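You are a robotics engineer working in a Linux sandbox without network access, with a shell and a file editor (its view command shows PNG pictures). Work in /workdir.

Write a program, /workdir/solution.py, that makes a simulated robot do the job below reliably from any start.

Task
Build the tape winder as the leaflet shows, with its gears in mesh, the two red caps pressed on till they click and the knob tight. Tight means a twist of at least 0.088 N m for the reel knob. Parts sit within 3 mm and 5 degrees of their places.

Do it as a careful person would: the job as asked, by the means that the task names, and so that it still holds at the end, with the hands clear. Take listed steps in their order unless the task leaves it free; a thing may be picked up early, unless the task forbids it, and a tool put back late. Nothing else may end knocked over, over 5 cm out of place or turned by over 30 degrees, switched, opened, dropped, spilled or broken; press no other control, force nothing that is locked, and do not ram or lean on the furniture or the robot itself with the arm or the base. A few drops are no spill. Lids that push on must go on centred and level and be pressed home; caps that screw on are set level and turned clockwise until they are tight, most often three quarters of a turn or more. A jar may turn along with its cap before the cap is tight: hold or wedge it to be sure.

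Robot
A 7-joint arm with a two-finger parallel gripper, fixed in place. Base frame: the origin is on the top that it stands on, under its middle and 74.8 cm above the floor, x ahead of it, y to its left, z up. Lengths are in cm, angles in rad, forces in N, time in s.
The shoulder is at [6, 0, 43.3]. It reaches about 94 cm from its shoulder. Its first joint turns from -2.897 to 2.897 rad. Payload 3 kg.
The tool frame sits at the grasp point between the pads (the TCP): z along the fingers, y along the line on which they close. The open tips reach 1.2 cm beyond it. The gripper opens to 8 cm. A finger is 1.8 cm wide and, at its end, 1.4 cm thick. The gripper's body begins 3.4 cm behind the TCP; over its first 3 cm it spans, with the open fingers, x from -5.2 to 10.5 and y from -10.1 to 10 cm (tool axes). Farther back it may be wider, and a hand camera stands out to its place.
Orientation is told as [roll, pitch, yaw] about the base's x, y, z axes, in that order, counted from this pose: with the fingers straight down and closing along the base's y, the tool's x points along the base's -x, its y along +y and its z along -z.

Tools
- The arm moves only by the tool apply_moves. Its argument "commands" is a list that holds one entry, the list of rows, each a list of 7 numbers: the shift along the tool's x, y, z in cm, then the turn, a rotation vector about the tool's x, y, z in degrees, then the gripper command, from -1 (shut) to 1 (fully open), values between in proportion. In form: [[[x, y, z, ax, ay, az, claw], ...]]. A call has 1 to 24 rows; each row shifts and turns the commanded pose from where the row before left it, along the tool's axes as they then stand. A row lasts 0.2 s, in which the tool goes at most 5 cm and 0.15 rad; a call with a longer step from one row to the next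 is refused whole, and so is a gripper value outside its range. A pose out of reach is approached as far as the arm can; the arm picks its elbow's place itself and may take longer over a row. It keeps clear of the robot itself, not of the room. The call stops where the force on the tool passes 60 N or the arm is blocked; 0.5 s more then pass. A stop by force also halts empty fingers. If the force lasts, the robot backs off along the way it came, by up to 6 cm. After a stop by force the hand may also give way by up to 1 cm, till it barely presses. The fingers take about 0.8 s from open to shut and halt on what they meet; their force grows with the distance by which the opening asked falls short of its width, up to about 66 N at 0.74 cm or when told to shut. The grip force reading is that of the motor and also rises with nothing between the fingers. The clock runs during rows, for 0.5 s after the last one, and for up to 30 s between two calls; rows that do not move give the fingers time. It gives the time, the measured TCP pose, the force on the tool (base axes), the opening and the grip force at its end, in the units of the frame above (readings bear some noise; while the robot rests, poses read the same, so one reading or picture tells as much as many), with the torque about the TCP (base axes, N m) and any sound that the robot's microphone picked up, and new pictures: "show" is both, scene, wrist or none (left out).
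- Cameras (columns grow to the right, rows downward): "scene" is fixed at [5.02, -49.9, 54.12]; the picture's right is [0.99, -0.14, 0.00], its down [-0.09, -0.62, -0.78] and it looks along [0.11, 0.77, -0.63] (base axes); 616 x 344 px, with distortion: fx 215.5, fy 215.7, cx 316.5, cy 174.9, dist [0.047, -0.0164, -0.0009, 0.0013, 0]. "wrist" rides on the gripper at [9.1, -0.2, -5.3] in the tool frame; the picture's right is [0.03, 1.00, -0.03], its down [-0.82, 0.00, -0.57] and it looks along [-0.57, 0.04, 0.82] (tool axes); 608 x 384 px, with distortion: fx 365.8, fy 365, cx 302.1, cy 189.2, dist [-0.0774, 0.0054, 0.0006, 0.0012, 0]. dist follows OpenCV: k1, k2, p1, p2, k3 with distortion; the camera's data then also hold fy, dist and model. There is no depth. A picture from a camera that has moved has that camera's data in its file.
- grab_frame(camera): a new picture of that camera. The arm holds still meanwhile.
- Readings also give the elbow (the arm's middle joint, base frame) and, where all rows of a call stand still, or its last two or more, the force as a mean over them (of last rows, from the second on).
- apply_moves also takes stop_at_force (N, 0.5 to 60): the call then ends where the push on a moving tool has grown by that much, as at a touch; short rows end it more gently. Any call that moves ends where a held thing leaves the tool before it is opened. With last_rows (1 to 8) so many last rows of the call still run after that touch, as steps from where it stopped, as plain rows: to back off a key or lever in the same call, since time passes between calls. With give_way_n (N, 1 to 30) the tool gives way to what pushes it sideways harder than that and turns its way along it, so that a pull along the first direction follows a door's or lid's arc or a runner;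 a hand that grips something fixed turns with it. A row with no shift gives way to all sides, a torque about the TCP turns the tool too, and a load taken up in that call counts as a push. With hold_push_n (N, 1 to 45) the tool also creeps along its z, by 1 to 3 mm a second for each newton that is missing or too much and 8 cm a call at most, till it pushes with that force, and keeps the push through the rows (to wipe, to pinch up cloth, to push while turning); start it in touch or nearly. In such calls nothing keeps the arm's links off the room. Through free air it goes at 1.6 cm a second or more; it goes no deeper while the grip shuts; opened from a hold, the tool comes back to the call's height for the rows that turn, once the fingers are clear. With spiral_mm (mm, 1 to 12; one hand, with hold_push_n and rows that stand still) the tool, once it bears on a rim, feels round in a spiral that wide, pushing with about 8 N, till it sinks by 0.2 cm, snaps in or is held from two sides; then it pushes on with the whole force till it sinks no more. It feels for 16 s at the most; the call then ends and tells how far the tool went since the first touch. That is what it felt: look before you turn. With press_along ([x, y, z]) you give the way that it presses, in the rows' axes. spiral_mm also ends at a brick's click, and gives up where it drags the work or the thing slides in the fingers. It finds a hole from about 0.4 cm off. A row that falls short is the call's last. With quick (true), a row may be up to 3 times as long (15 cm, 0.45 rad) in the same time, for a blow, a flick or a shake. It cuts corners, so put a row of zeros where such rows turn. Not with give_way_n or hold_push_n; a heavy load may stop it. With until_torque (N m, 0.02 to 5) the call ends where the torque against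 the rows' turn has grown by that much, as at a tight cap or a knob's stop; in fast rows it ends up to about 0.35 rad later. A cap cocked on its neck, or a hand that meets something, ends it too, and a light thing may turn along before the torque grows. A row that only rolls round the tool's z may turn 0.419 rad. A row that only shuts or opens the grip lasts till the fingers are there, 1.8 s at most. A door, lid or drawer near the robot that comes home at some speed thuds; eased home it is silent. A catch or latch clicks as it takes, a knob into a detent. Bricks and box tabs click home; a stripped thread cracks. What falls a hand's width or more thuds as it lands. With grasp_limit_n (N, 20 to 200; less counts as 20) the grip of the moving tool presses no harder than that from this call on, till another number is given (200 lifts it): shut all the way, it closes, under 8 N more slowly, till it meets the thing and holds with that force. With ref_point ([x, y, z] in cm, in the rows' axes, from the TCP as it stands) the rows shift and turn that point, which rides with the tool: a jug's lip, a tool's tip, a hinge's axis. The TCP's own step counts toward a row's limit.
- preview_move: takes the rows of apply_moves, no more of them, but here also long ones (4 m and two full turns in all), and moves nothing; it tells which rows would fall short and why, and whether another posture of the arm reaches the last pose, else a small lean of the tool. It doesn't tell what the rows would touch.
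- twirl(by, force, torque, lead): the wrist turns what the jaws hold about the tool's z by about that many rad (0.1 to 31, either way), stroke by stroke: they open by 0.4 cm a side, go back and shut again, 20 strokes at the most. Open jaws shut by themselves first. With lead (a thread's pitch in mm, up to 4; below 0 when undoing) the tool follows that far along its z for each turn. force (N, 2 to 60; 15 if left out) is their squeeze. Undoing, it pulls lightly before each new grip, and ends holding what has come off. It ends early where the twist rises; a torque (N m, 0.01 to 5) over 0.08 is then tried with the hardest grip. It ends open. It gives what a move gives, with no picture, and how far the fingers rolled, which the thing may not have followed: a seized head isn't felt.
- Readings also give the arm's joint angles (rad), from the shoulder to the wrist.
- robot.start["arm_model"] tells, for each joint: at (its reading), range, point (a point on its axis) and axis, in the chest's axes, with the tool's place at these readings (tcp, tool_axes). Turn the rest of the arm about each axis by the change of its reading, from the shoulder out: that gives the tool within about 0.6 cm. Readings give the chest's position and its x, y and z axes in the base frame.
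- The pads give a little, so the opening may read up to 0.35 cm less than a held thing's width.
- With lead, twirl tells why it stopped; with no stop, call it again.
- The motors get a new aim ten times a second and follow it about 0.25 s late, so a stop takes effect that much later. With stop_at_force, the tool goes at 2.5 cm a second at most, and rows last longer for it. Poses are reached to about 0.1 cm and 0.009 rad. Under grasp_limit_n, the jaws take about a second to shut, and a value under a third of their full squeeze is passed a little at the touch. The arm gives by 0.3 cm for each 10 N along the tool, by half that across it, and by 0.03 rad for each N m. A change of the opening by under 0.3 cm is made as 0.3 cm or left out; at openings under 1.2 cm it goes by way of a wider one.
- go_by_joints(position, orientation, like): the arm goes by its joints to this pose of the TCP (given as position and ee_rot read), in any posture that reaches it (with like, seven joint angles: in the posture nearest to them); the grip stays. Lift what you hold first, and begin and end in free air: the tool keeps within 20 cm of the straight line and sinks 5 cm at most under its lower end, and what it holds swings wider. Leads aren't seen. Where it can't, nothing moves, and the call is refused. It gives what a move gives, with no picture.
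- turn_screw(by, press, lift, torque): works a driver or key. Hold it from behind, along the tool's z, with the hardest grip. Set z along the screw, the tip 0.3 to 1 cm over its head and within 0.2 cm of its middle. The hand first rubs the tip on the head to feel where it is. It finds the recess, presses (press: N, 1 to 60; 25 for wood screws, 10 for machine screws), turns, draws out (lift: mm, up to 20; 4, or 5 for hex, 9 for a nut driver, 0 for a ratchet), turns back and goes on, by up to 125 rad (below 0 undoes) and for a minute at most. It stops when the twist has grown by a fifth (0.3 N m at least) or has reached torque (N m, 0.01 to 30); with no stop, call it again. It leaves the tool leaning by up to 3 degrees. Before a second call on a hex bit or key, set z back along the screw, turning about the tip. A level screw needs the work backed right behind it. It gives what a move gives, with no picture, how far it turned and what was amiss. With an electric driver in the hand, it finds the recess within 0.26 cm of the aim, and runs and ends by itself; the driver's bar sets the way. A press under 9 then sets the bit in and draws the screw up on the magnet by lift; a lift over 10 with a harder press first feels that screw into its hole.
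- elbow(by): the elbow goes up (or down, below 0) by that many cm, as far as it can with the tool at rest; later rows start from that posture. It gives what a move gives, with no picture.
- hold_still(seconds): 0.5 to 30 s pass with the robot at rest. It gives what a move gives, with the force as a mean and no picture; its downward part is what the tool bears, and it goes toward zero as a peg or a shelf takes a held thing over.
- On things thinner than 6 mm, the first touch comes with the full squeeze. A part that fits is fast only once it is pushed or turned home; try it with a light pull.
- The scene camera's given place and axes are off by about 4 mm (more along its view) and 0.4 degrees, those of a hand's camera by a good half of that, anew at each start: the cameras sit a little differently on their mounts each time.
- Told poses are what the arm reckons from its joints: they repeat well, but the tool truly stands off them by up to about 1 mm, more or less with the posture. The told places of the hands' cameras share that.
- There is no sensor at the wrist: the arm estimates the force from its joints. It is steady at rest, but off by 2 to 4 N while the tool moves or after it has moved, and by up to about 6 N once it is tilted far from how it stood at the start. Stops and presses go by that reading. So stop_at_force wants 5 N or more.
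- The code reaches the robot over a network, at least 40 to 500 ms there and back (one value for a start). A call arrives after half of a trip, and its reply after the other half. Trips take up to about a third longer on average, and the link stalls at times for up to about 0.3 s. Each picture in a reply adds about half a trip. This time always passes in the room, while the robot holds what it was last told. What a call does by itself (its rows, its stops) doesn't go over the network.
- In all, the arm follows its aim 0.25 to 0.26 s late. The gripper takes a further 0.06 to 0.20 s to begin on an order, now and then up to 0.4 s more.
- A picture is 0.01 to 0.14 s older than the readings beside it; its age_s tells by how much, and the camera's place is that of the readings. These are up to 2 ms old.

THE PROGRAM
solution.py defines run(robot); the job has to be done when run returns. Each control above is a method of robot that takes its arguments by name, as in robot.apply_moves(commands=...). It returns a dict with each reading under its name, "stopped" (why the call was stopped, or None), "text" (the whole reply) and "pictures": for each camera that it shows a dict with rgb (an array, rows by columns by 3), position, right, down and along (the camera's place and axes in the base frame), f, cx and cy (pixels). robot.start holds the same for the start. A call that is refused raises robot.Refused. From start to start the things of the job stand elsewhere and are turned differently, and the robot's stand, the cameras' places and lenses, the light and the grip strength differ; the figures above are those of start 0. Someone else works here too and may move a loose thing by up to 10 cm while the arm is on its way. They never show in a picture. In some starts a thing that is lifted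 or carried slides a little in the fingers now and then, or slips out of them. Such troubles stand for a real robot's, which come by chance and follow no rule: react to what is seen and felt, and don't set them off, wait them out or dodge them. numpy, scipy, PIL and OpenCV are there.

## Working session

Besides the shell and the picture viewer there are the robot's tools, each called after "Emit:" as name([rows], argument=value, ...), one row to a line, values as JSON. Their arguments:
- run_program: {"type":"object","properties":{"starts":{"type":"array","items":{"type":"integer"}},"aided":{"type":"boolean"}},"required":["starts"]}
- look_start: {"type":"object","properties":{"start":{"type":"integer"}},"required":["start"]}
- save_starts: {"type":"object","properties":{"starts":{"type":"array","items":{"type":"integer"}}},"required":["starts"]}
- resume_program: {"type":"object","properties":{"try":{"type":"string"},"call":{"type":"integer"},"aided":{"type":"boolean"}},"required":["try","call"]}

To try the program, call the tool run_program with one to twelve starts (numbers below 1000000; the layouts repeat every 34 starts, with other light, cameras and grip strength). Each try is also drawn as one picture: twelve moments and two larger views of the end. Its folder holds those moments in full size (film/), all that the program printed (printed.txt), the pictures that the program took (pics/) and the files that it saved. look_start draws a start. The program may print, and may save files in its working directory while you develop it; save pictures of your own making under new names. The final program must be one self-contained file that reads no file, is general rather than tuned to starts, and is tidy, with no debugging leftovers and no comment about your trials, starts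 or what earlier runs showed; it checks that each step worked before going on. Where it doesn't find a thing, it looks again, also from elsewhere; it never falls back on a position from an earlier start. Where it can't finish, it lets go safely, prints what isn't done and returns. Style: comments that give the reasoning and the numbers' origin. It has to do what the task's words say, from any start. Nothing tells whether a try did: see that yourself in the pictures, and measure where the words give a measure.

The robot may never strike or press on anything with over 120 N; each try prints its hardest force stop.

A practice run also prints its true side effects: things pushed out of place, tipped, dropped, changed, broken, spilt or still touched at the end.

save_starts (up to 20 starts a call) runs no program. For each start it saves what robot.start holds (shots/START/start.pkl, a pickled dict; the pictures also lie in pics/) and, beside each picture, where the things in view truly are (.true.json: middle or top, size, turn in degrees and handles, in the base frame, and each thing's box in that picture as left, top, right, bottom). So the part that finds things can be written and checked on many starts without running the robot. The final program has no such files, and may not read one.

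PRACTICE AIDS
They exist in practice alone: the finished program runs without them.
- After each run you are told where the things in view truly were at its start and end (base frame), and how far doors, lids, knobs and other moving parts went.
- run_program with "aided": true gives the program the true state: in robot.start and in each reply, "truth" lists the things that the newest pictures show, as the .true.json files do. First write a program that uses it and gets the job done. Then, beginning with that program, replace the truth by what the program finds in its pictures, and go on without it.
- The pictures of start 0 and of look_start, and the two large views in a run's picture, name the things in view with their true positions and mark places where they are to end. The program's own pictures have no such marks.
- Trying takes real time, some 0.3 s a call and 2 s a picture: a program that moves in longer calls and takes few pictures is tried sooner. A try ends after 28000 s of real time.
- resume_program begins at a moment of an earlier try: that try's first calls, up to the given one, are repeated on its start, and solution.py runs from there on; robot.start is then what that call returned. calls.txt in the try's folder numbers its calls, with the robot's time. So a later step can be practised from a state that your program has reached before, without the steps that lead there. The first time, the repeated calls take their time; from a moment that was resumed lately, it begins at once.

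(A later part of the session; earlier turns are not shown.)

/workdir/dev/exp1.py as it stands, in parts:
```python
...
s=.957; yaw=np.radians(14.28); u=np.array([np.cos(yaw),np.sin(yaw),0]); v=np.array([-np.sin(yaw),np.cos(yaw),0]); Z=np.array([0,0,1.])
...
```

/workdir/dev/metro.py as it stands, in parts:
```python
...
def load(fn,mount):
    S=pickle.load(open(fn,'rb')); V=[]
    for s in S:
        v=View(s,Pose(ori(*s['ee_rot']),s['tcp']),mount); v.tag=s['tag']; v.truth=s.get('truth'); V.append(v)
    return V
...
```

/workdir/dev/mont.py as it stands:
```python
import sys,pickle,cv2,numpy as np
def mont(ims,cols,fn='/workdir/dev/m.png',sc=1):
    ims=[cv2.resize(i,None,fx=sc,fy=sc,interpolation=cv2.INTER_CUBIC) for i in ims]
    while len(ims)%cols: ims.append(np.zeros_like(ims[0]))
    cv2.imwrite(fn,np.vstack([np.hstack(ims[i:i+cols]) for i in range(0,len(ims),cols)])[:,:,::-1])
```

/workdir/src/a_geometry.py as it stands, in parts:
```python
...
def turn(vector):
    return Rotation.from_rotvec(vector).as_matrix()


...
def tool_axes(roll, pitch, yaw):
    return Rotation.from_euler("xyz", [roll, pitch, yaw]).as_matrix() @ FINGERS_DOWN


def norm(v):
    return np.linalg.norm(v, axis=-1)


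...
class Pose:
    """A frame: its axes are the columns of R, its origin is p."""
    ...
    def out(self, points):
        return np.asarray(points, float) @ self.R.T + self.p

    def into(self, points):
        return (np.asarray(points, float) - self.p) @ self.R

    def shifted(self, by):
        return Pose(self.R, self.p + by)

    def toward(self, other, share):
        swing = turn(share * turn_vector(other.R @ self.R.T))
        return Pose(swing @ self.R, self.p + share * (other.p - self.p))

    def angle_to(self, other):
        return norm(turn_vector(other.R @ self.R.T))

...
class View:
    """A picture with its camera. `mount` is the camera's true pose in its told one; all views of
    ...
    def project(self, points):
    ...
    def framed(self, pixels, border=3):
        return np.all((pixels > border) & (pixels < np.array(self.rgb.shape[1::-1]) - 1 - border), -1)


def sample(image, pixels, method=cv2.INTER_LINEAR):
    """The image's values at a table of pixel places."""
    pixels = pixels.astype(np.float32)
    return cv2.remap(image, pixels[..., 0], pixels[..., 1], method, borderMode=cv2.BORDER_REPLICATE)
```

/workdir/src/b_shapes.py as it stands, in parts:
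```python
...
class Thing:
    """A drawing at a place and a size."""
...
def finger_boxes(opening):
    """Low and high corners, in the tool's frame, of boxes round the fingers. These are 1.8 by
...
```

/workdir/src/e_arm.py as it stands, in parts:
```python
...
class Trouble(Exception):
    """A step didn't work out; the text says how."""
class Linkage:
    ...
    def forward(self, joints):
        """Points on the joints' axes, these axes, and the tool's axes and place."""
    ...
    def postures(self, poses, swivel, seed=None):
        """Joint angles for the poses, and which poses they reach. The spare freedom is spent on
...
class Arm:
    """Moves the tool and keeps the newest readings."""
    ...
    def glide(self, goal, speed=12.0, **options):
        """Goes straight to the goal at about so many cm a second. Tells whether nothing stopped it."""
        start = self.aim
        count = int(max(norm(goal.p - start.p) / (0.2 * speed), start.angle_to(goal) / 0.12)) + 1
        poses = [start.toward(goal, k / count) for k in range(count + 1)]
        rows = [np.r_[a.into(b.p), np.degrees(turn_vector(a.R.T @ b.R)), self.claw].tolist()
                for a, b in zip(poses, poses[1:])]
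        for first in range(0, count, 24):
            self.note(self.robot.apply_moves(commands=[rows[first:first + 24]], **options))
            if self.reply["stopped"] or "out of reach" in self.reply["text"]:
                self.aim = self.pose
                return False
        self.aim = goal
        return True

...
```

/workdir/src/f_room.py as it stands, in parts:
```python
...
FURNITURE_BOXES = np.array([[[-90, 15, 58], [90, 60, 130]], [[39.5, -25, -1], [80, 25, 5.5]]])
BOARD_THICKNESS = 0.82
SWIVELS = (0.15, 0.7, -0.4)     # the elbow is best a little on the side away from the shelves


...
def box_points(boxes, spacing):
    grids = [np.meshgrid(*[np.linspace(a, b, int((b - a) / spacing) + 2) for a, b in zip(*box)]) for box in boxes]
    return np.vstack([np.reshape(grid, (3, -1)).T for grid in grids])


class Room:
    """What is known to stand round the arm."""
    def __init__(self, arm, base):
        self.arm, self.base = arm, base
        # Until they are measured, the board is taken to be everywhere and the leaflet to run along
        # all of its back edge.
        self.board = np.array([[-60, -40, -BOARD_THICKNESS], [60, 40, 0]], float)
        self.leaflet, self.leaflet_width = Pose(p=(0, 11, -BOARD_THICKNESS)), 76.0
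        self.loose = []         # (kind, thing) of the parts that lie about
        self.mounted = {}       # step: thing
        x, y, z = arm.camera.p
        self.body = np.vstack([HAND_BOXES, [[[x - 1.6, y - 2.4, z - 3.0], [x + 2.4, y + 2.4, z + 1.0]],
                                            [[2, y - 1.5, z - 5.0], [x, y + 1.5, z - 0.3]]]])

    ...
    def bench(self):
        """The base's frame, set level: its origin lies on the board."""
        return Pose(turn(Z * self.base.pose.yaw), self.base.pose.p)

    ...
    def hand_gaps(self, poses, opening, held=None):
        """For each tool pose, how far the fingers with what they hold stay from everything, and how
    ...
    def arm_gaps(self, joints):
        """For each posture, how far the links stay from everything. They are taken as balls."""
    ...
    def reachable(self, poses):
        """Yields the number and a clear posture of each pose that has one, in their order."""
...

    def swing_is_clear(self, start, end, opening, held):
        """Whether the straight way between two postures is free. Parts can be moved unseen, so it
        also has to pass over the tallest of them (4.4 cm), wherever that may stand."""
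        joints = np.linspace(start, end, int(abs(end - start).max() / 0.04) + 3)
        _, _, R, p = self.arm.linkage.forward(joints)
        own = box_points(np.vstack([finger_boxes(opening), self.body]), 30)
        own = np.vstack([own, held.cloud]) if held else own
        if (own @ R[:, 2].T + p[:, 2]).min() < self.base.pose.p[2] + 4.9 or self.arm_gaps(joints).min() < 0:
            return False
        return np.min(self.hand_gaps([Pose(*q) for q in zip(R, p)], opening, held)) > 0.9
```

```bash
cd /workdir && cat dev/exp1.py; ls runs/007_start0 runs/007_start0/film; python3 -c "
import pickle
L=pickle.load(open('dev/layouts.pkl','rb'))
print(type(L)); 
for k,t in L[0].items(): print(k,t)
"
```

```text
import numpy as np, cv2, pickle, time, os
from scipy.spatial.transform import Rotation as Rot
R0=np.diag([-1.,1,-1])
def ori(roll=0,pitch=0,yaw=0): return Rot.from_euler('xyz',[roll,pitch,yaw]).as_matrix()@R0
class Arm:
    def __init__(s,robot):
        s.r=robot; s.last=robot.start
        s.p=np.array(s.last['position'],float); s.R=ori(*s.last['ee_rot']); s.g=1.
        s.shots=[]
    def rows(s,p,R,g=None,step=4.5,astep=0.14):
        p=np.array(p,float); g=s.g if g is None else g
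        rv=Rot.from_matrix(s.R.T@R).as_rotvec()
        n=max(1,int(np.ceil(max(np.linalg.norm(p-s.p)/step,np.linalg.norm(rv)/astep))))
        out=[];Rc=s.R
        for i in range(n):
            out.append([*(Rc.T@(p-s.p)/n),*np.degrees(rv/n),g]); Rc=Rc@Rot.from_rotvec(rv/n).as_matrix()
        s.p,s.R,s.g=p,R,g
        return [[float(v) for v in r] for r in out]
    def go(s,p,R=None,g=None,step=4.5,**kw):
        rows=s.rows(p,s.R if R is None else R,g,step)
        for i in range(0,len(rows),24):
            s.last=s.r.apply_moves(commands=[rows[i:i+24]],**kw)
            if s.last['stopped']:
                print('STOP',s.last['stopped']); s.p=np.array(s.last['position']); s.R=ori(*s.last['ee_rot']); break
        return s.last
    def shot(s,tag):
        o=s.r.grab_frame(camera='wrist'); pic=dict(o['pictures']['wrist']); pic['tag']=tag; pic['truth']=o.get('truth')
        pic['tcp']=s.last['position'];pic['ee_rot']=s.last['ee_rot']
        s.shots.append(pic); print(tag,np.round(s.p,2),s.last['position'],s.last['ee_rot'],s.last['joint angles']); return o
s=.957; yaw=np.radians(14.28); u=np.array([np.cos(yaw),np.sin(yaw),0]); v=np.array([-np.sin(yaw),np.cos(yaw),0]); Z=np.array([0,0,1.])
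B=np.array([51.548,20.19,0.03])
STD={'stopped','text','time_s','position','ee_rot','wrist_force','wrist_torque','gripper_width','gripper_force','joint angles','elbow','chest position','chest axes','truth','pictures',"joints allow a turn about the tool's z of",'stops so far'}
J=[('large',(52.655,1.131),28.75,2.5,1.4,(-6.192,0,1.6),5.75),('reel',(66.735,22.992),175.57-180,2.7,1.4,(.93,0,1.6),7.8),
('idler',(40.942,-.201),165.83-165,.2,3.4,(-2.13,0,1.6),3.35),('cap',(48.875,5.856),0,.2,1.5,(-2.13,0,2.65),3.35),
('crank',(35.271,19.377),95.03,.2,2.7,(-6.192,0,4.0),5.75),('roller',(77.453,11.749),10,.9,2.2,(7.609,-1.602,3.8),6.55),
('cap',(22.8,14.7),130,.2,1.5,(-6.192,0,5.05),5.75),('lower',(69.453,11.006),170.2-180,.45,2.4,(.93,0,4.),7.8),
('coil',(82.202,20.582),14,.25,4.8,(.93,0,4.3),7.8),('upper',(76.922,32.028),14,.45,2.,(.93,0,5.7),7.8),('knob',(53.708,13.559),100,.2,2.8,(.93,0,7.05),7.8)]
def run(robot):
    a=Arm(robot)
    def rep(t,ref=None):
        l=a.last
        print('  ',t,np.round((np.array(l['position'])-(a.p if ref is None else ref))*10,1),l['wrist_force'],l['wrist_torque'][2],l['gripper_width'],l['gripper_force'],(l['stopped'] or '')[:90],{k:x for k,x in l.items() if k not in STD})
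    def sync(): a.p=np.array(a.last['position']); 
    def shot(tag):
        o=robot.grab_frame(camera='wrist'); pic=dict(o['pictures']['wrist']); pic.update(tag=tag,tcp=a.last['position'],ee_rot=a.last['ee_rot'],w=a.last['gripper_width']); a.shots.append(pic); return o
    if a.p[2]>25: a.go([50,5,25],ori(0,0,0))
    for name,xy,gy,tip,w,seat,top in J[FROM:TO]:
        print(name)
        if name=='knob':
            a.go([50,8,16],ori(0,0,0)); o=shot('x'); xy=[t for t in o['truth'] if t['name']=='reel knob'][0]['centre'][:2]
        g=np.array([*xy,0.04+tip*s+1.2]); R=ori(0,0,np.radians(gy)); op=(w*s+1.4)/4-1
        a.go([*a.p[:2],15]); 
        if xy[0]<30: a.go([35,15,15],R)
        a.go([*xy,15 if xy[0]<80 else 12],R,g=op); a.go(g+Z*2.5,step=2.5); shot(name+' hover')
        a.go(g,step=.5,stop_at_force=8); rep('down'); shot(name+' open')
        a.go(a.p,g=-1,grasp_limit_n=200 if name in('cap',) else 35); rep('grip'); shot(name+' grip')
        a.go(a.p+Z*2,step=1); shot(name+' lift')
        t=B+s*(seat[0]*u+seat[1]*v+(seat[2]+tip)*Z)+1.2*Z
        a.go([*a.p[:2],g[2]+9.5]); 
        if xy[0]<30: a.go([35,15,a.p[2]],R)
        a.go([*t[:2],a.p[2]],ori(0,0,yaw)); shot(name+' high')
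        a.go(t+Z*((top-seat[2])*s+.4),step=1); rep('over'); shot(name+' over')
        while a.p[2]>t[2]-.3 and not a.last['stopped']:
            a.go([*t[:2],max(t[2]-.31,a.p[2]-1)],step=.15,stop_at_force=7); rep('ins',t)
        shot(name+' in')
        if name=='cap':
            for f in(12,20,30,44):
                a.last=robot.apply_moves(commands=[[[0,0,0,0,0,0,-1]]*6],hold_push_n=f); sync(); rep('push',t)
                if 'click' in a.last['text']: break
            shot('cap pushed'); a.go(a.p+Z*.0); rep('zero',t)
        if name=='knob':
            for k in range(2):
                a.last=robot.twirl(by=6.3,force=25,torque=0.12,lead=1.0); sync(); rep('twirl',t)
        a.go(a.p,g=(w*s+.8)/4-1); rep('open',t); sync(); a.R=ori(*a.last['ee_rot']); a.go([*a.p[:2],12],step=2); o=shot(name+' done')
        for q in o['truth']:
            if name in q['name'].split() or q['name']=='winder base': print('     ',q['name'],q['centre'],q['yaw'],q['tilt'],q['foot_top_z'])
        pickle.dump(a.shots,open('shots.pkl','wb'))
runs/007_start0:
calls.txt
film
film.png
pics
printed.txt
shots.pkl
solution.py

runs/007_start0/film:
00_0s.png
01_25s.png
02_49s.png
03_76s.png
04_102s.png
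05_129s.png
06_153s.png
07_192s.png
08_239s.png
09_296s.png
10_369s.png
11_460s.png
<class 'dict'>
('large gear', (52.7, 1.1, 1.7)) {'name': 'large gear', 'centre': [52.7, 1.1, 1.7], 'size': [5.3, 5.3, 3.3], 'yaw': 29.0, 'tilt': 0, 'foot_top_z': [0.0, 3.3], 'box': [271, 66, 324, 120]}
('idler gear', (41.0, -0.2, 0.5)) {'name': 'idler gear', 'centre': [41.0, -0.2, 0.5], 'size': [3.4, 3.4, 1.0], 'yaw': 166.0, 'tilt': 0, 'foot_top_z': [0.0, 1.0]}
('reel gear', (66.7, 23.0, 2.0)) {'name': 'reel gear', 'centre': [66.7, 23.0, 2.0], 'size': [3.4, 3.4, 3.8], 'yaw': 175.0, 'tilt': 0, 'foot_top_z': [0.0, 3.9], 'box': [452, 190, 485, 224]}
('crank', (35.4, 18.3, 1.8)) {'name': 'crank', 'centre': [35.4, 18.3, 1.8], 'size': [4.8, 2.6, 3.4], 'yaw': 95.0, 'tilt': 0, 'foot_top_z': [0.0, 3.5]}
('lower flange', (69.5, 11.0, 0.9)) {'name': 'lower flange', 'centre': [69.5, 11.0, 0.9], 'size': [5.4, 5.4, 1.6], 'yaw': 170.0, 'tilt': 0, 'foot_top_z': [0.0, 1.7], 'box': [350, 201, 391, 233]}
('label tape coil', (82.2, 20.6, 0.7)) {'name': 'label tape coil', 'centre': [82.2, 20.6, 0.7], 'size': [4.6, 4.6, 1.3], 'yaw': -39.0, 'tilt': 0, 'foot_top_z': [0.0, 1.4], 'box': [404, 269, 435, 294]}
('upper flange', (76.9, 32.1, 0.7)) {'name': 'upper flange', 'centre': [76.9, 32.1, 0.7], 'size': [5.4, 5.4, 1.2], 'yaw': -170.0, 'tilt': 0, 'foot_top_z': [0.0, 1.3], 'box': [484, 241, 521, 267]}
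('guide roller', (77.5, 11.8, 1.1)) {'name': 'guide roller', 'centre': [77.5, 11.8, 1.1], 'size': [2.1, 2.1, 2.1], 'yaw': -137.0, 'tilt': 0, 'foot_top_z': [0.0, 2.1], 'box': [361, 253, 378, 274]}
('spindle cap', (48.9, 5.9, 0.6)) {'name': 'spindle cap', 'centre': [48.9, 5.9, 0.6], 'size': [1.4, 1.4, 1.1], 'yaw': -152.0, 'tilt': 0, 'foot_top_z': [0.0, 1.2], 'box': [340, 46, 358, 65]}
('reel knob', (53.7, 13.5, 0.7)) {'name': 'reel knob', 'centre': [53.7, 13.5, 0.7], 'size': [2.7, 2.7, 1.3], 'yaw': 65.0, 'tilt': 0, 'foot_top_z': [0.0, 1.4], 'box': [403, 90, 432, 119]}
('spindle cap', (22.8, 14.7, 0.6)) {'name': 'spindle cap', 'centre': [22.8, 14.7, 0.6], 'size': [1.4, 1.4, 1.1], 'yaw': -166.0, 'tilt': 0, 'foot_top_z': [0.0, 1.2]}
('winder base', (51.6, 20.2, 3.8)) {'name': 'winder base', 'centre': [51.6, 20.2, 3.8], 'size': [19.1, 8.6, 7.5], 'yaw': 14.0, 'tilt': 0, 'foot_top_z': [0.0, 7.5], 'box': [439, -4, 552, 181]}
('work board', (52.8, 15.5, -0.4)) {'name': 'work board', 'centre': [52.8, 15.5, -0.4], 'size': [64.9, 29.3, 0.8], 'yaw': 14.0, 'tilt': 0, 'foot_top_z': [-0.8, 0.0], 'box': [264, -5, 602, 301]}
('leaflet', (50.7, 44.2, 12.2)) {'name': 'leaflet', 'centre': [50.7, 44.2, 12.2], 'size': [41.2, 18.9, 26.0], 'yaw': 14.0, 'tilt': 0, 'foot_top_z': [-0.8, 25.2], 'box': [412, -7, 613, 393]}
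```

View /workdir/start0/pics/000_scene.png

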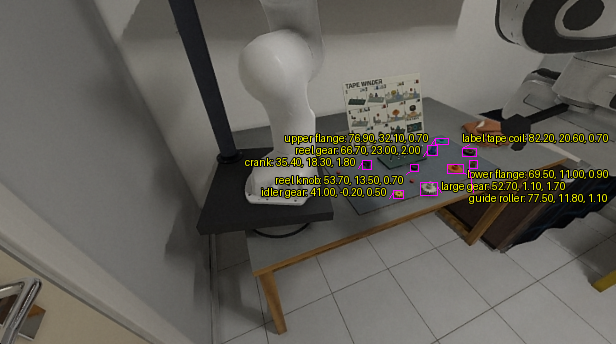

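```bash
cd /workdir/dev && python3 -c "
import pickle
from mont import mont
S=pickle.load(open('../runs/007_start0/shots.pkl','rb'))
print([s['tag'] for s in S])
ims=[s['rgb'] for s in S if s['tag'].split()[-1] in('hover','over')]
mont(ims[:18],3,sc=0.8)
S=pickle.load(open('../runs/004_start0/shots.pkl','rb'))
print([(s['tag'],s['tcp']) for s in S])
mont([s['rgb'] for s in S][:12],3,'/workdir/dev/m1.png',sc=0.9)
"
```

```text
['large hover', 'large open', 'large grip', 'large lift', 'large high', 'large over', 'large in', 'large done', 'reel hover', 'reel open', 'reel grip', 'reel lift', 'reel high', 'reel over', 'reel in', 'reel done', 'idler hover', 'idler open', 'idler grip', 'idler lift', 'idler high', 'idler over', 'idler in', 'idler done', 'cap hover', 'cap open', 'cap grip', 'cap lift', 'cap high', 'cap over', 'cap in', 'cap pushed', 'cap done', 'crank hover', 'crank open', 'crank grip', 'crank lift', 'crank high', 'crank over', 'crank in', 'crank done', 'roller hover', 'roller open', 'roller grip', 'roller lift', 'roller high', 'roller over', 'roller in', 'roller done', 'cap hover', 'cap open', 'cap grip', 'cap lift', 'cap high', 'cap over', 'cap in', 'cap pushed', 'cap done', 'lower hover', 'lower open', 'lower grip', 'lower lift', 'lower high', 'lower over', 'lower in', 'lower done', 'coil hover', 'coil open', 'coil grip', 'coil lift', 'coil high', 'coil over', 'coil in', 'coil done', 'upper hover', 'upper open', 'upper grip', 'upper lift', 'upper high', 'upper over', 'upper in', 'upper done', 'x', 'knob hover', 'knob open', 'knob grip', 'knob lift', 'knob high', 'knob over', 'knob in', 'knob done']
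[('over', [49.9, 10.02, 31.92]), ('leaf', [58.4, 13.27, 23.97]), ('leaf24_-14', [41.11, 24.32, 23.94]), ('leaf24_-5', [49.97, 26.47, 23.94]), ('leaf24_5', [59.53, 28.96, 23.96]), ('leaf24_14', [68.38, 31.1, 23.96]), ('leaf17_-14', [41.72, 22.44, 16.93]), ('leaf17_-5', [50.38, 24.66, 16.95]), ('leaf17_5', [60.06, 27.06, 16.92]), ('leaf17_14', [68.83, 29.24, 16.96]), ('leaf10.5_-14', [42.33, 20.02, 10.44]), ('leaf10.5_-5', [51.0, 22.2, 10.44]), ('leaf10.5_5', [60.67, 24.6, 10.38]), ('leaf10.5_14', [69.35, 26.74, 10.48]), ('base', [51.99, 18.26, 11.95]), ('base2', [53.22, 13.47, 5.93]), ('base3', [57.13, 14.39, 5.95]), ('base4', [49.44, 12.42, 5.91]), ('large gear', [50.73, 1.08, 5.45]), ('idler gear', [38.92, -0.15, 3.11]), ('reel gear', [64.65, 23.07, 6.1]), ('crank', [33.31, 18.24, 5.66]), ('lower flange', [67.49, 10.95, 3.82]), ('label tape coil', [80.11, 20.57, 3.49]), ('upper flange', [74.8, 32.11, 3.5]), ('guide roller', [75.46, 11.8, 4.28]), ('spindle cap', [46.82, 5.91, 3.33]), ('reel knob', [51.57, 13.53, 4.06])]
```

View /workdir/dev/m.png

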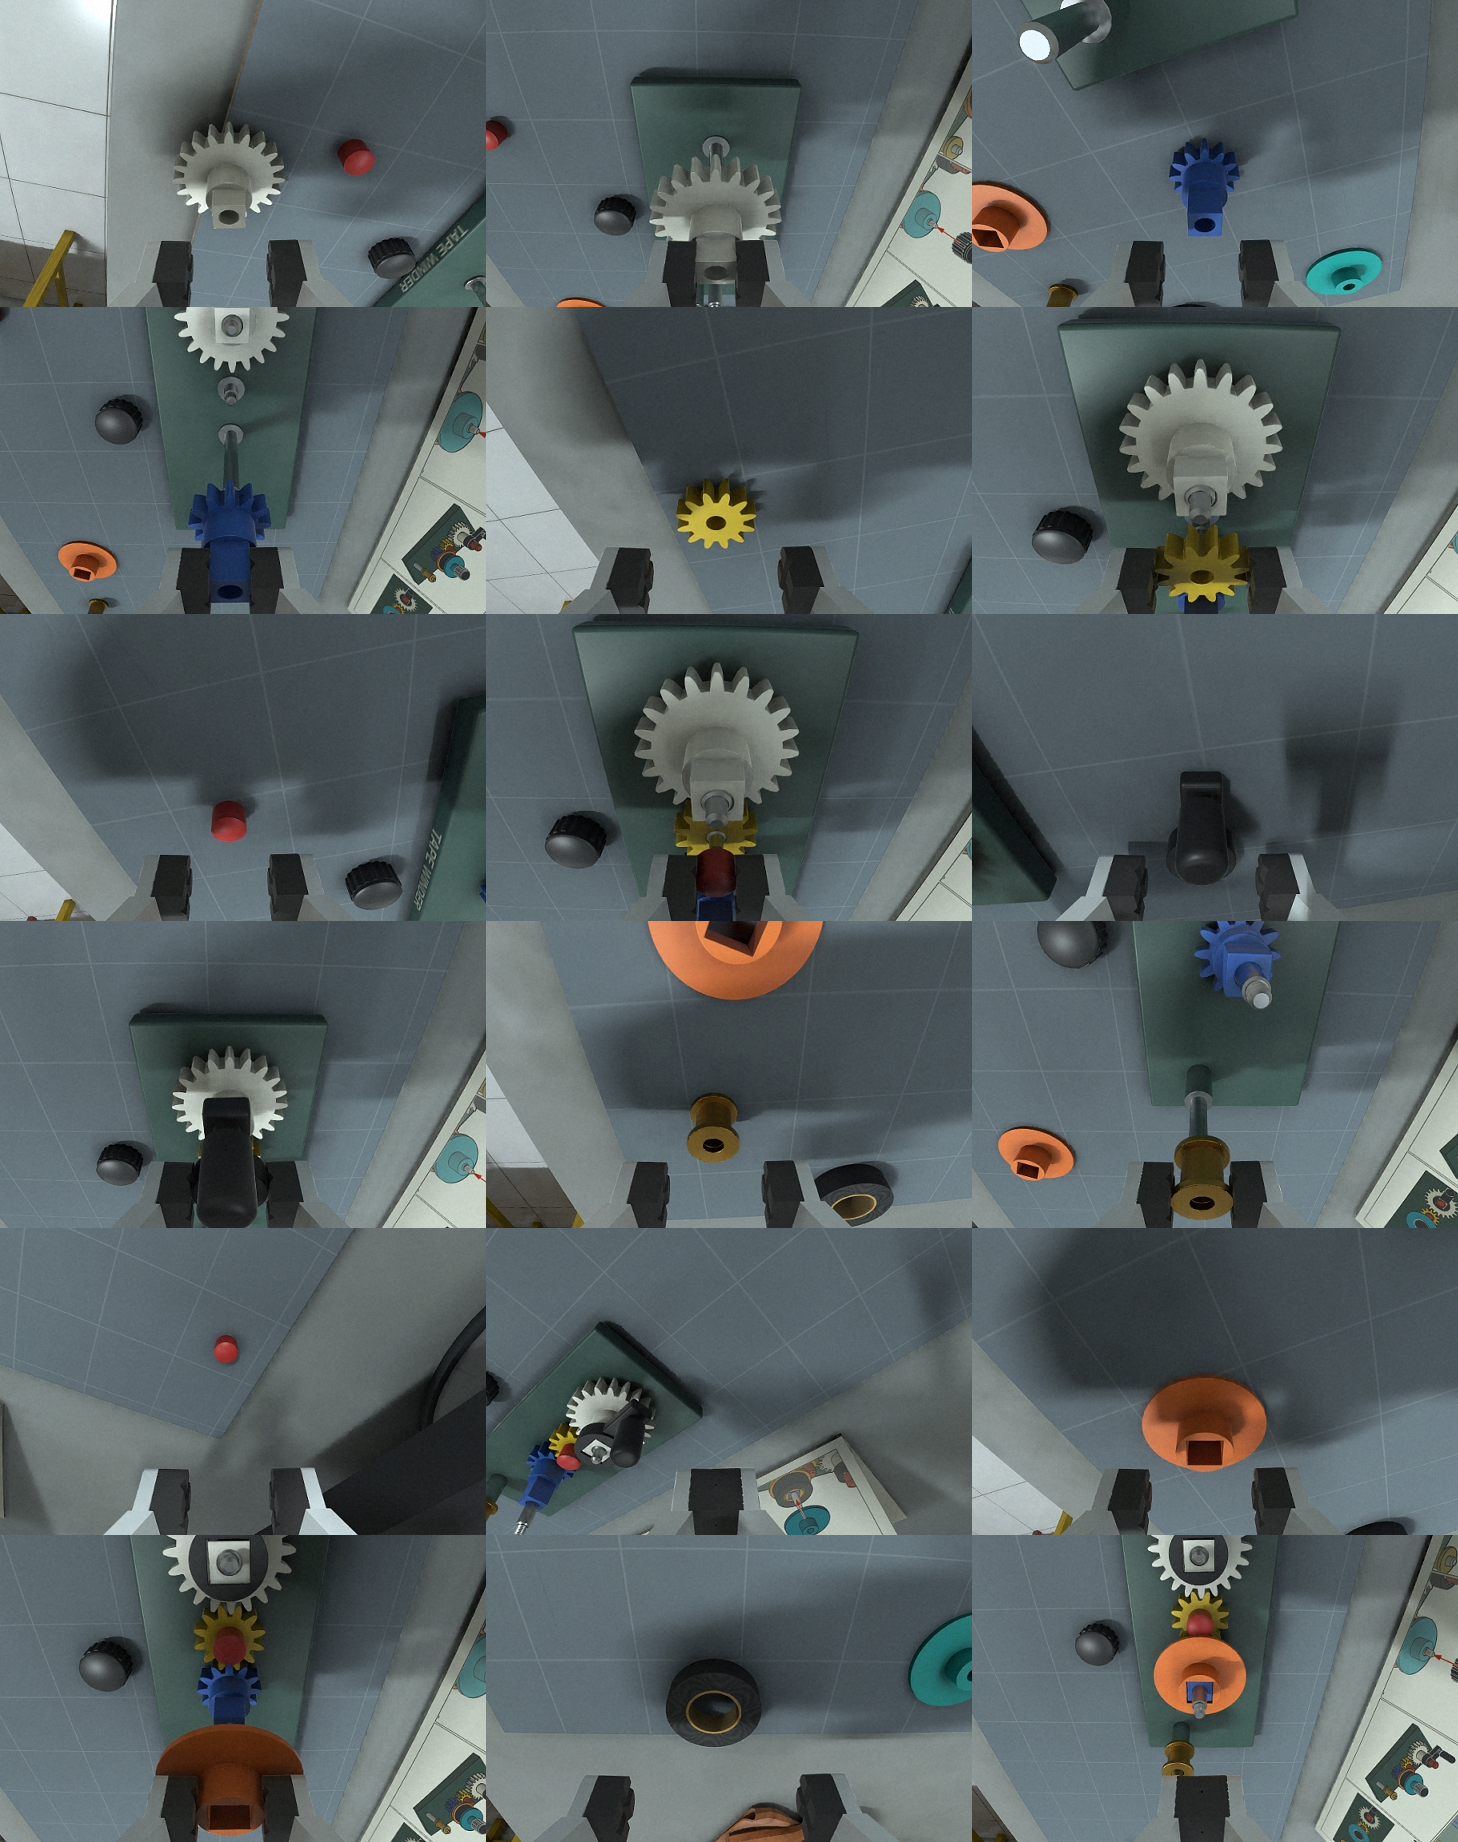

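View /workdir/dev/m1.png

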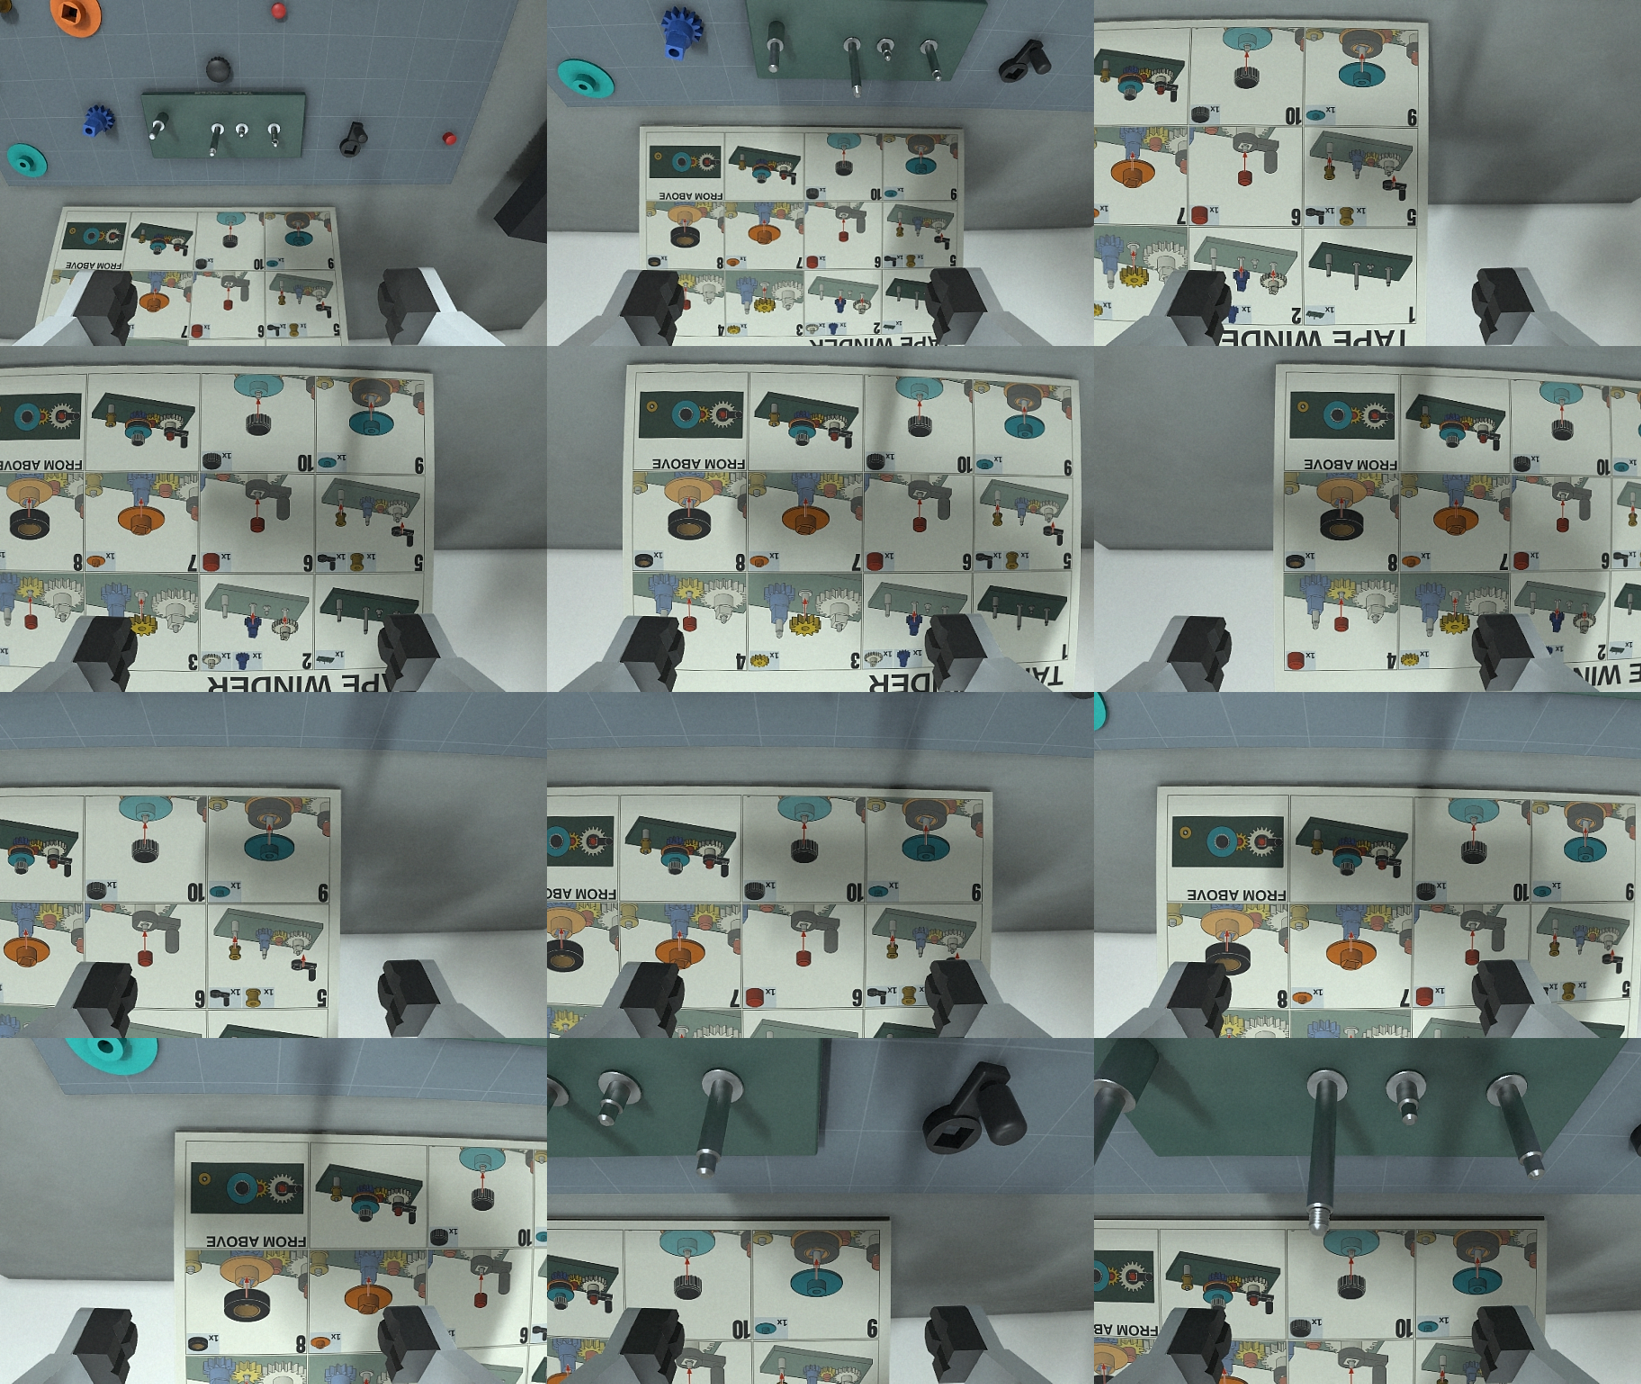

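```bash
cd /workdir && python3 - <<'E'
import re
p='src/f_room.py'; s=open(p).read()
s=s.replace('''BOARD_THICKNESS = 0.82
''','''BOARD_THICKNESS = 0.82
LEAFLET_LEAN = 0.55             # it leans back so far on its prop
''')
s=s.replace('''        self.mounted = {}       # step: thing
''','''        self.mounted = {}       # step: thing
        self.held = None        # the thing between the fingers, in the tool's frame
''')
i=s.index('    def swing_is_clear')
s=s[:i]+'''    def outline(self):
        """The outermost points of the hand and of what it holds, in the tool's frame."""
        corners = box_points(np.vstack([finger_boxes(self.arm.opening), self.body]), 30)
        return np.vstack([corners, self.held.cloud]) if self.held else corners

    def raised(self, pose, height):
        """The pose, lifted till nothing hangs lower than that over the board."""
        return pose.shifted(Z * max(0, self.base.pose.p[2] + height - pose.out(self.outline())[:, 2].min()))

    def swing_is_clear(self, start, end):
        """Whether the straight way between two postures is free. Parts can be moved unseen, so it
        also has to pass over the tallest of them (4.4 cm), wherever that may stand."""
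        joints = np.linspace(start, end, int(abs(end - start).max() / 0.04) + 3)
        _, _, R, p = self.arm.linkage.forward(joints)
        lowest = (self.outline() @ R[:, 2].T + p[:, 2]).min() - self.base.pose.p[2]
        return (lowest > 4.9 and self.arm_gaps(joints).min() > 0
                and np.min(self.hand_gaps([Pose(*q) for q in zip(R, p)], self.arm.opening, self.held)) > 0.9)

    def hop(self, goal, joints):
        """Goes up and over to above the goal, as low as is clear: a part that slips then doesn't
        fall far. Tells whether there is such a way."""
        arm = self.arm
        for height in (5.5, 7.5, 10, 13, 18):
            here, there = self.raised(arm.aim, height), self.raised(goal, height)
            (start,), (leaves,) = arm.linkage.postures([here], arm.joints[2], arm.joints)
            (end,), (arrives,) = arm.linkage.postures([there], joints[2], joints)
            if leaves and arrives and self.swing_is_clear(start, end):
                try:
                    if arm.glide(here) and arm.swing(there, end):
                        return True
                except arm.robot.Refused:
                    continue
                raise Trouble("the arm was stopped on its way")
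        return False

    def travel(self, goal, joints):
        """Goes to the goal, if need be by way of the free air before the base."""
        if not self.hop(goal, joints):
            midway = [Pose(tool_axes(0, 0, self.base.pose.yaw + spin), self.bench.out([0, -12, 20]))
                      for spin in (0.8, 0)]
            if not any(self.hop(midway[k], q) and self.hop(goal, joints) for k, q in self.reachable(midway)):
                raise Trouble("no free way was found")
        if not (self.arm.glide(self.raised(goal, 5.5)) and self.arm.glide(goal, 2.5, stop_at_force=10)):
            self.arm.glide(self.arm.aim.shifted(2 * Z))
            raise Trouble("the hand met something on its way down")

    def go_to_first(self, poses, margin=1.2):
        """Goes to the first of the poses that is clear and in reach."""
        gaps = np.min(self.hand_gaps(poses, self.arm.opening, self.held), 0)
        poses = [pose for pose, gap in zip(poses, gaps) if gap > margin]
        for k, joints in self.reachable(poses):
            return self.travel(poses[k], joints)
        raise Trouble("no pose there is in reach")

    def look_at(self, target, distance, yaw, slant, margin=1.5):
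        """A picture of the target from about that far, looking toward `yaw` and `slant` off the
        vertical, or from as near to that as the room allows."""
        camera = self.arm.camera
        ahead = np.arccos(camera.R[2, 2])       # the camera's slant when the fingers point down
        changes = sorted(itertools.product(np.radians(range(-180, 180, 20)), (0, -0.25, 0.25, -0.5, 0.5), (0, 4, 9)),
                         key=lambda c: abs(c[0]) + 2 * abs(c[1]) + c[2] / 8)
        poses = []
        for swung, slanted, farther in changes:
            R = tool_axes(0, ahead - slant - slanted, yaw + swung)
            poses.append(Pose(R, target - R @ camera.out([0, 0, distance + farther])))
        self.go_to_first(poses, margin)
        return self.arm.look()


'''
open(p,'w').write(s)
p='src/e_arm.py'; s=open(p).read()
s=s.replace('''        count = int(max(norm(goal.p - start.p) / (0.2 * speed), start.angle_to(goal) / 0.12)) + 1
        poses = [start.toward(goal, k / count) for k in range(count + 1)]
''','''        count = int(max(norm(goal.p - start.p) / (0.2 * speed), start.angle_to(goal) / 0.12) + 0.999)
        poses = [start.toward(goal, share) for share in np.linspace(0, 1, count + 1)]
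''')
open(p,'w').write(s)
E
cat > src/d_find.py <<'E'
# ---------------------------------------------------------------------------------------------
# Finding things
# ---------------------------------------------------------------------------------------------

def spot_base(view):
    """The base's rough pose and how clearly it shows: on a plan drawn from the picture it is a
    green oblong near the back edge of a larger blue one, the board."""
    cell = 0.5
    grid = np.arange(-100, 100, cell)
    pixels = view.project(np.dstack([*np.meshgrid(grid, grid), np.full((len(grid),) * 2, 1.5)]))
    shown = view.framed(pixels)
    r, g, b = np.log(sample(view.image, pixels) + 10).transpose(2, 0, 1)
    green, blue = (tint - np.median(tint[shown]) for tint in (g - (r + b) / 2, b - r))
    layers = np.float32(np.dstack([green.clip(-0.03, 0.15), blue.clip(-0.05, 0.2), shown]) * shown[..., None])
    u, v = np.meshgrid(np.arange(0, 110, cell), np.arange(-45, 55, cell))
    best = (-1, None)
    for yaw in np.radians(np.arange(-90, 90, 3)):
        frame = Pose(turn(Z * yaw))
        plan = sample(layers, (frame.out(np.dstack([u, v, 0 * u]))[..., :2] - grid[0]) / cell)

        def mean(du, dv, length, width):
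            sums = cv2.blur(plan, (int(length / cell) | 1, int(width / cell) | 1))
            sums = np.roll(sums, (-int(dv / cell), -int(du / cell)), (0, 1))
            return sums[..., :2] / np.maximum(sums[..., 2:], 0.5)

        plate = mean(0, 0, 19, 8.5) - (mean(0, 6.5, 19, 2) + mean(0, -6.5, 19, 2)
                                       + mean(12.5, 0, 2, 8) + mean(-12.5, 0, 2, 8)) / 4
        board = mean(0, -5, 62, 28) - (mean(0, 12, 58, 3) + mean(0, -21.5, 58, 3)
                                       + mean(35, -5, 3, 26) + mean(-35, -5, 3, 26)) / 4
        score = (plate[..., 0] + 0.6 * board[..., 1]) * ((u > 35) & (u < 72) & (v > -22) & (v < 38))
        k = np.unravel_index(score.argmax(), score.shape)
        if score[k] > best[0]:
            best = (score[k], Pose(frame.R, frame.out([u[k], v[k], 0.3])))
    return best


E
cat > dev/collect.py <<'E'

import pickle, time
SHOTS=[]
_look=Arm.look
def look(self):
    o=self.robot.grab_frame(camera="wrist"); pic=o["pictures"]["wrist"]
    SHOTS.append(dict(pic,tool=(self.pose.R,self.pose.p),w=self.opening,truth=o.get('truth'),tag=TAG[0]))
    return View(pic,self.mount,self.pose,self.opening)
Arm.look=look
TAG=['']
_swing=Arm.swing
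def swing(self,goal,joints):
    t=self.reply['time_s']
    try: r=_swing(self,goal,joints)
    except Exception as e: print('REFUSED',e); raise
    print('  swing %.1fs'%(self.reply['time_s']-t),np.round(joints,2),np.round(self.joints-joints,2),np.round(self.pose.p-goal.p,2),self.reply['stopped']); return r
Arm.swing=swing
def run(robot):
    arm=Arm(robot)
    score,pose=spot_base(View(robot.start['pictures']['scene']))
    room=Room(arm,Thing(BASE,pose,1.0)); bench=room.bench; yaw=pose.yaw
    at=bench.into(arm.pose.p)
    if at[1]>-2: arm.glide(arm.aim.shifted(bench.R@[0,-2-at[1],0]))
    try:
        TAG[0]='survey'
        for u,v in((0,1),(-19,1),(-19,-12),(1,-12),(21,-12),(21,1)):
            room.look_at(bench.out([u,v,0]),30,yaw+np.pi/2,0.3,3)
        TAG[0]='calib'
        for spin,slant,d in((160,.5,21),(90,.8,21),(90,.1,21),(0,.6,20),(-20,.1,22),(-80,.5,21)):
            room.look_at(bench.out([0,0,3]),d,yaw+np.radians(spin),slant,2)
        TAG[0]='leaflet'
        room.look_at(bench.out([0,20,11]),30,yaw+np.pi/2,1.0,3)
    finally:
        pickle.dump(SHOTS,open('shots.pkl','wb'))
E
cat > dev/build.sh <<'E'
#!/bin/bash
cd /workdir; cat src/[a-z]_*.py "$@" > solution.py; python3 -c "import ast;ast.parse(open('solution.py').read())" && wc -l solution.py
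E
chmod +x dev/build.sh; dev/build.sh dev/collect.py; python3 -c "
exec(open('/workdir/src/a_geometry.py').read())
R=tool_axes(0,0.6,0); print(R@np.array([-.57,.04,.82]))"
```

```text
847 solution.py
[ 0.00743447  0.04       -0.99862141]
```

Emit:
run_program(starts=[1,2], aided=true)

```text
start 1: the program ran to its end; ended at 55 s after 27 calls; force stops 0; side effects: none; picture: runs/008_start1/film.png
truly, at the start (base frame, cm): large gear middle [24.6, 20.3, 2.2], turned 78.0 degrees; idler gear middle [40.0, -0.7, 1.0], turned -92.0 degrees; reel gear middle [76.2, 29.2, 2.5], turned 72.0 degrees; crank middle [34.5, 11.1, 2.3], turned 156.0 degrees; lower flange middle [83.2, 34.0, 1.3], turned 43.0 degrees; label tape coil middle [72.5, 10.0, 1.1], turned 134.0 degrees; upper flange middle [79.8, 11.5, 1.1], turned 22.0 degrees; guide roller middle [71.2, 17.5, 1.6], turned -33.0 degrees; spindle cap middle [38.3, 6.8, 1.1], turned 116.0 degrees; spindle cap middle [46.5, 11.9, 1.1], turned -58.0 degrees; reel knob middle [54.7, 8.0, 1.2], turned 129.0 degrees; leaflet middle [44.3, 45.3, 13.7], turned 6.0 degrees
truly, at the end (base frame, cm): large gear middle [24.6, 20.3, 2.2], turned 78.0 degrees; idler gear middle [40.0, -0.7, 1.0], turned -92.0 degrees; reel gear middle [76.2, 29.2, 2.5], turned 72.0 degrees; crank middle [34.5, 11.1, 2.3], turned 156.0 degrees; lower flange middle [83.2, 34.0, 1.3], turned 43.0 degrees; label tape coil middle [72.5, 10.0, 1.1], turned 134.0 degrees; upper flange middle [79.8, 11.5, 1.1], turned 22.0 degrees; guide roller middle [71.2, 17.5, 1.6], turned -33.0 degrees; spindle cap middle [38.3, 6.8, 1.1], turned 116.0 degrees; spindle cap middle [46.5, 11.9, 1.1], turned -58.0 degrees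; reel knob middle [54.7, 8.0, 1.2], turned 129.0 degrees; winder base middle [52.9, 20.8, 4.4], turned 9.0 degrees; leaflet middle [44.3, 45.3, 13.7], turned 6.0 degrees; work board middle [53.6, 16.0, 0.0], turned 9.0 degrees
  swing 5.1s [ 0.39  0.25  0.04  2.34 -0.4   0.66 -0.96] [ 0.04  0.   -0.04 -0.    0.01  0.   -0.01] [-0.02  0.   -0.02] None
  swing 3.0s [ 0.37 -0.17  0.23  2.9  -0.36  0.53 -0.81] [-0.   -0.   -0.    0.    0.   -0.   -0.01] [ 0.   -0.05 -0.01] None
  swing 3.0s [ 0.45 -0.26 -0.36  3.   -0.75  0.49 -0.94] [-0.01  0.    0.01  0.    0.   -0.   -0.01] [ 0.01 -0.   -0.01] None
  swing 3.2s [ 0.14  0.23  0.03  2.39 -0.46  0.58 -1.16] [-0.01  0.    0.01 -0.01 -0.    0.01  0.  ] [ 0.03 -0.    0.  ] None
  swing 3.5s [ 0.21  0.71 -0.03  1.59 -0.29  0.88 -1.35] [-0.01  0.    0.01 -0.   -0.01  0.    0.01] [-0.01  0.01 -0.06] None
  swing 3.1s [ 0.39  0.76 -0.02  1.48 -0.27  0.97 -1.19] [-0.01  0.    0.02 -0.   -0.01  0.    0.01] [ 0.05 -0.08 -0.04] None
  swing 4.9s [ 0.32  0.42  0.05  2.32 -0.11  0.38 -2.48] [ 0.01  0.   -0.01 -0.    0.01  0.   -0.  ] [0.02 0.04 0.01] None
  swing 3.3s [-0.18  0.44  0.42  2.4   0.27  0.33 -1.77] [-0.02  0.    0.02  0.   -0.01 -0.01  0.01] [ 0.01  0.01 -0.02] None
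  swing 3.7s [ 0.64  0.47 -0.08  2.18 -0.55  0.76 -0.71] [-0.04  0.    0.04 -0.01 -0.02  0.01  0.01] [ 0.04  0.02 -0.01] None
  swing 3.8s [ 0.41  0.38  0.02  2.46 -0.1   0.25  0.37] [ 0.    0.   -0.    0.    0.01 -0.01 -0.  ] [ 0.02  0.02 -0.04] None
  swing 3.3s [0.14 0.59 0.2  1.93 0.12 1.02 0.44] [-0. -0.  0.  0. -0. -0. -0.] [-0.01 -0.01  0.01] None
  swing 4.0s [ 0.31  0.42  0.13  2.32 -0.03  0.41  1.69] [ 0.04 -0.   -0.04  0.    0.04 -0.01 -0.03] [0.05 0.01 0.02] None
  swing 7.2s [ 0.17  0.16  0.25  2.38  0.74  0.62 -1.92] [-0.05  0.    0.06 -0.   -0.02 -0.01  0.01] [ 0.01 -0.04 -0.01] None

start 2: the program crashed; ended at 19 s after 21 calls; force stops 0; side effects: none; picture: runs/008_start2/film.png
truly, at the start (base frame, cm): large gear middle [31.2, -5.7, 2.0], turned -136.0 degrees; idler gear middle [20.7, -22.9, 0.8], turned 60.0 degrees; reel gear middle [30.5, -33.3, 2.3], turned -120.0 degrees; crank middle [21.0, -8.8, 2.1], turned 175.0 degrees; lower flange middle [68.4, -28.0, 1.2], turned 116.0 degrees; label tape coil middle [49.2, -38.2, 1.0], turned 110.0 degrees; upper flange middle [62.7, -49.3, 0.7], turned 2.0 degrees; guide roller middle [54.1, -40.9, 1.4], turned -32.0 degrees; spindle cap middle [23.4, -27.4, 0.9], turned 37.0 degrees; spindle cap middle [37.2, -28.0, 0.9], turned -153.0 degrees; reel knob middle [40.5, -34.6, 1.0], turned 64.0 degrees; work board middle [40.0, -23.4, -0.1], turned -37.0 degrees
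truly, at the end (base frame, cm): idler gear middle [20.7, -22.9, 0.8], turned 60.0 degrees; reel gear middle [30.5, -33.3, 2.3], turned -120.0 degrees; crank middle [21.0, -8.8, 2.1], turned 175.0 degrees; lower flange middle [68.4, -28.0, 1.2], turned 116.0 degrees; label tape coil middle [49.2, -38.2, 1.0], turned 110.0 degrees; upper flange middle [62.7, -49.3, 0.7], turned 2.0 degrees; guide roller middle [54.1, -40.9, 1.4], turned -32.0 degrees; spindle cap middle [23.4, -27.4, 0.9], turned 37.0 degrees; spindle cap middle [37.2, -28.0, 0.9], turned -153.0 degrees; reel knob middle [40.5, -34.6, 1.0], turned 64.0 degrees; work board middle [40.0, -23.4, -0.1], turned -37.0 degrees; winder base middle [42.9, -19.6, 4.2], turned -37.0 degrees; leaflet middle [64.7, -0.8, 12.1], turned -36.0 degrees
  swing 2.9s [-0.56  0.04  0.13  2.69 -0.52  0.53 -0.91] [-0.16  0.    0.16 -0.   -0.01  0.01  0.02] [-0.01  0.08 -0.01] None
  swing 3.8s [ 0.55 -0.26 -0.51  3.   -0.69  0.86 -0.28] [-0.03  0.    0.04  0.    0.01 -0.   -0.  ] [-0.02 -0.02  0.03] None
REFUSED it found no way there; nothing moved
REFUSED it found no way there; nothing moved
REFUSED it found no way there; nothing moved
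REFUSED it found no way there; nothing moved
REFUSED it found no way there; nothing moved
  swing 6.2s [-0.91  0.1   0.14  2.68 -0.04  0.36 -0.91] [ 0.07 -0.   -0.06 -0.    0.02  0.   -0.01] [-0.01 -0.02  0.  ] None
REFUSED it found no way there; nothing moved
REFUSED it found no way there; nothing moved
REFUSED it found no way there; nothing moved
REFUSED it found no way there; nothing moved
REFUSED it found no way there; nothing moved
  swing 4.2s [-0.91  0.1   0.14  2.68 -0.04  0.36 -0.1 ] [ 0.04 -0.   -0.03 -0.    0.01  0.   -0.01] [-0.01 -0.01 -0.02] None
REFUSED it found no way there; nothing moved
REFUSED it found no way there; nothing moved
REFUSED it found no way there; nothing moved
REFUSED it found no way there; nothing moved
REFUSED it found no way there; nothing moved
Traceback (most recent call last):
  File "solution.py", line 840, in run
    room.look_at(bench.out([u,v,0]),30,yaw+np.pi/2,0.3,3)
    ~~~~~~~~~~~~^^^^^^^^^^^^^^^^^^^^^^^^^^^^^^^^^^^^^^^^^
  File "solution.py", line 810, in look_at
    self.go_to_first(poses, margin)
    ~~~~~~~~~~~~~~~~^^^^^^^^^^^^^^^
  File "solution.py", line 796, in go_to_first
    return self.travel(poses[k], joints)
           ~~~~~~~~~~~^^^^^^^^^^^^^^^^^^
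  File "solution.py", line 786, in travel
    raise Trouble("no free way was found")
<run_path>.Trouble: no free way was found
```

```bash
cd /workdir/dev && python3 -c "
import pickle
from mont import mont
S=pickle.load(open('../runs/008_start1/shots.pkl','rb'))
mont([s['rgb'] for s in S][:12],3,sc=0.9)
"; tail -3 ../runs/008_start2/calls.txt | cut -c1-300
```

```text
4 7.1 s grab_frame
5 12.9 s go_by_joints
6 17.1 s go_by_joints
```

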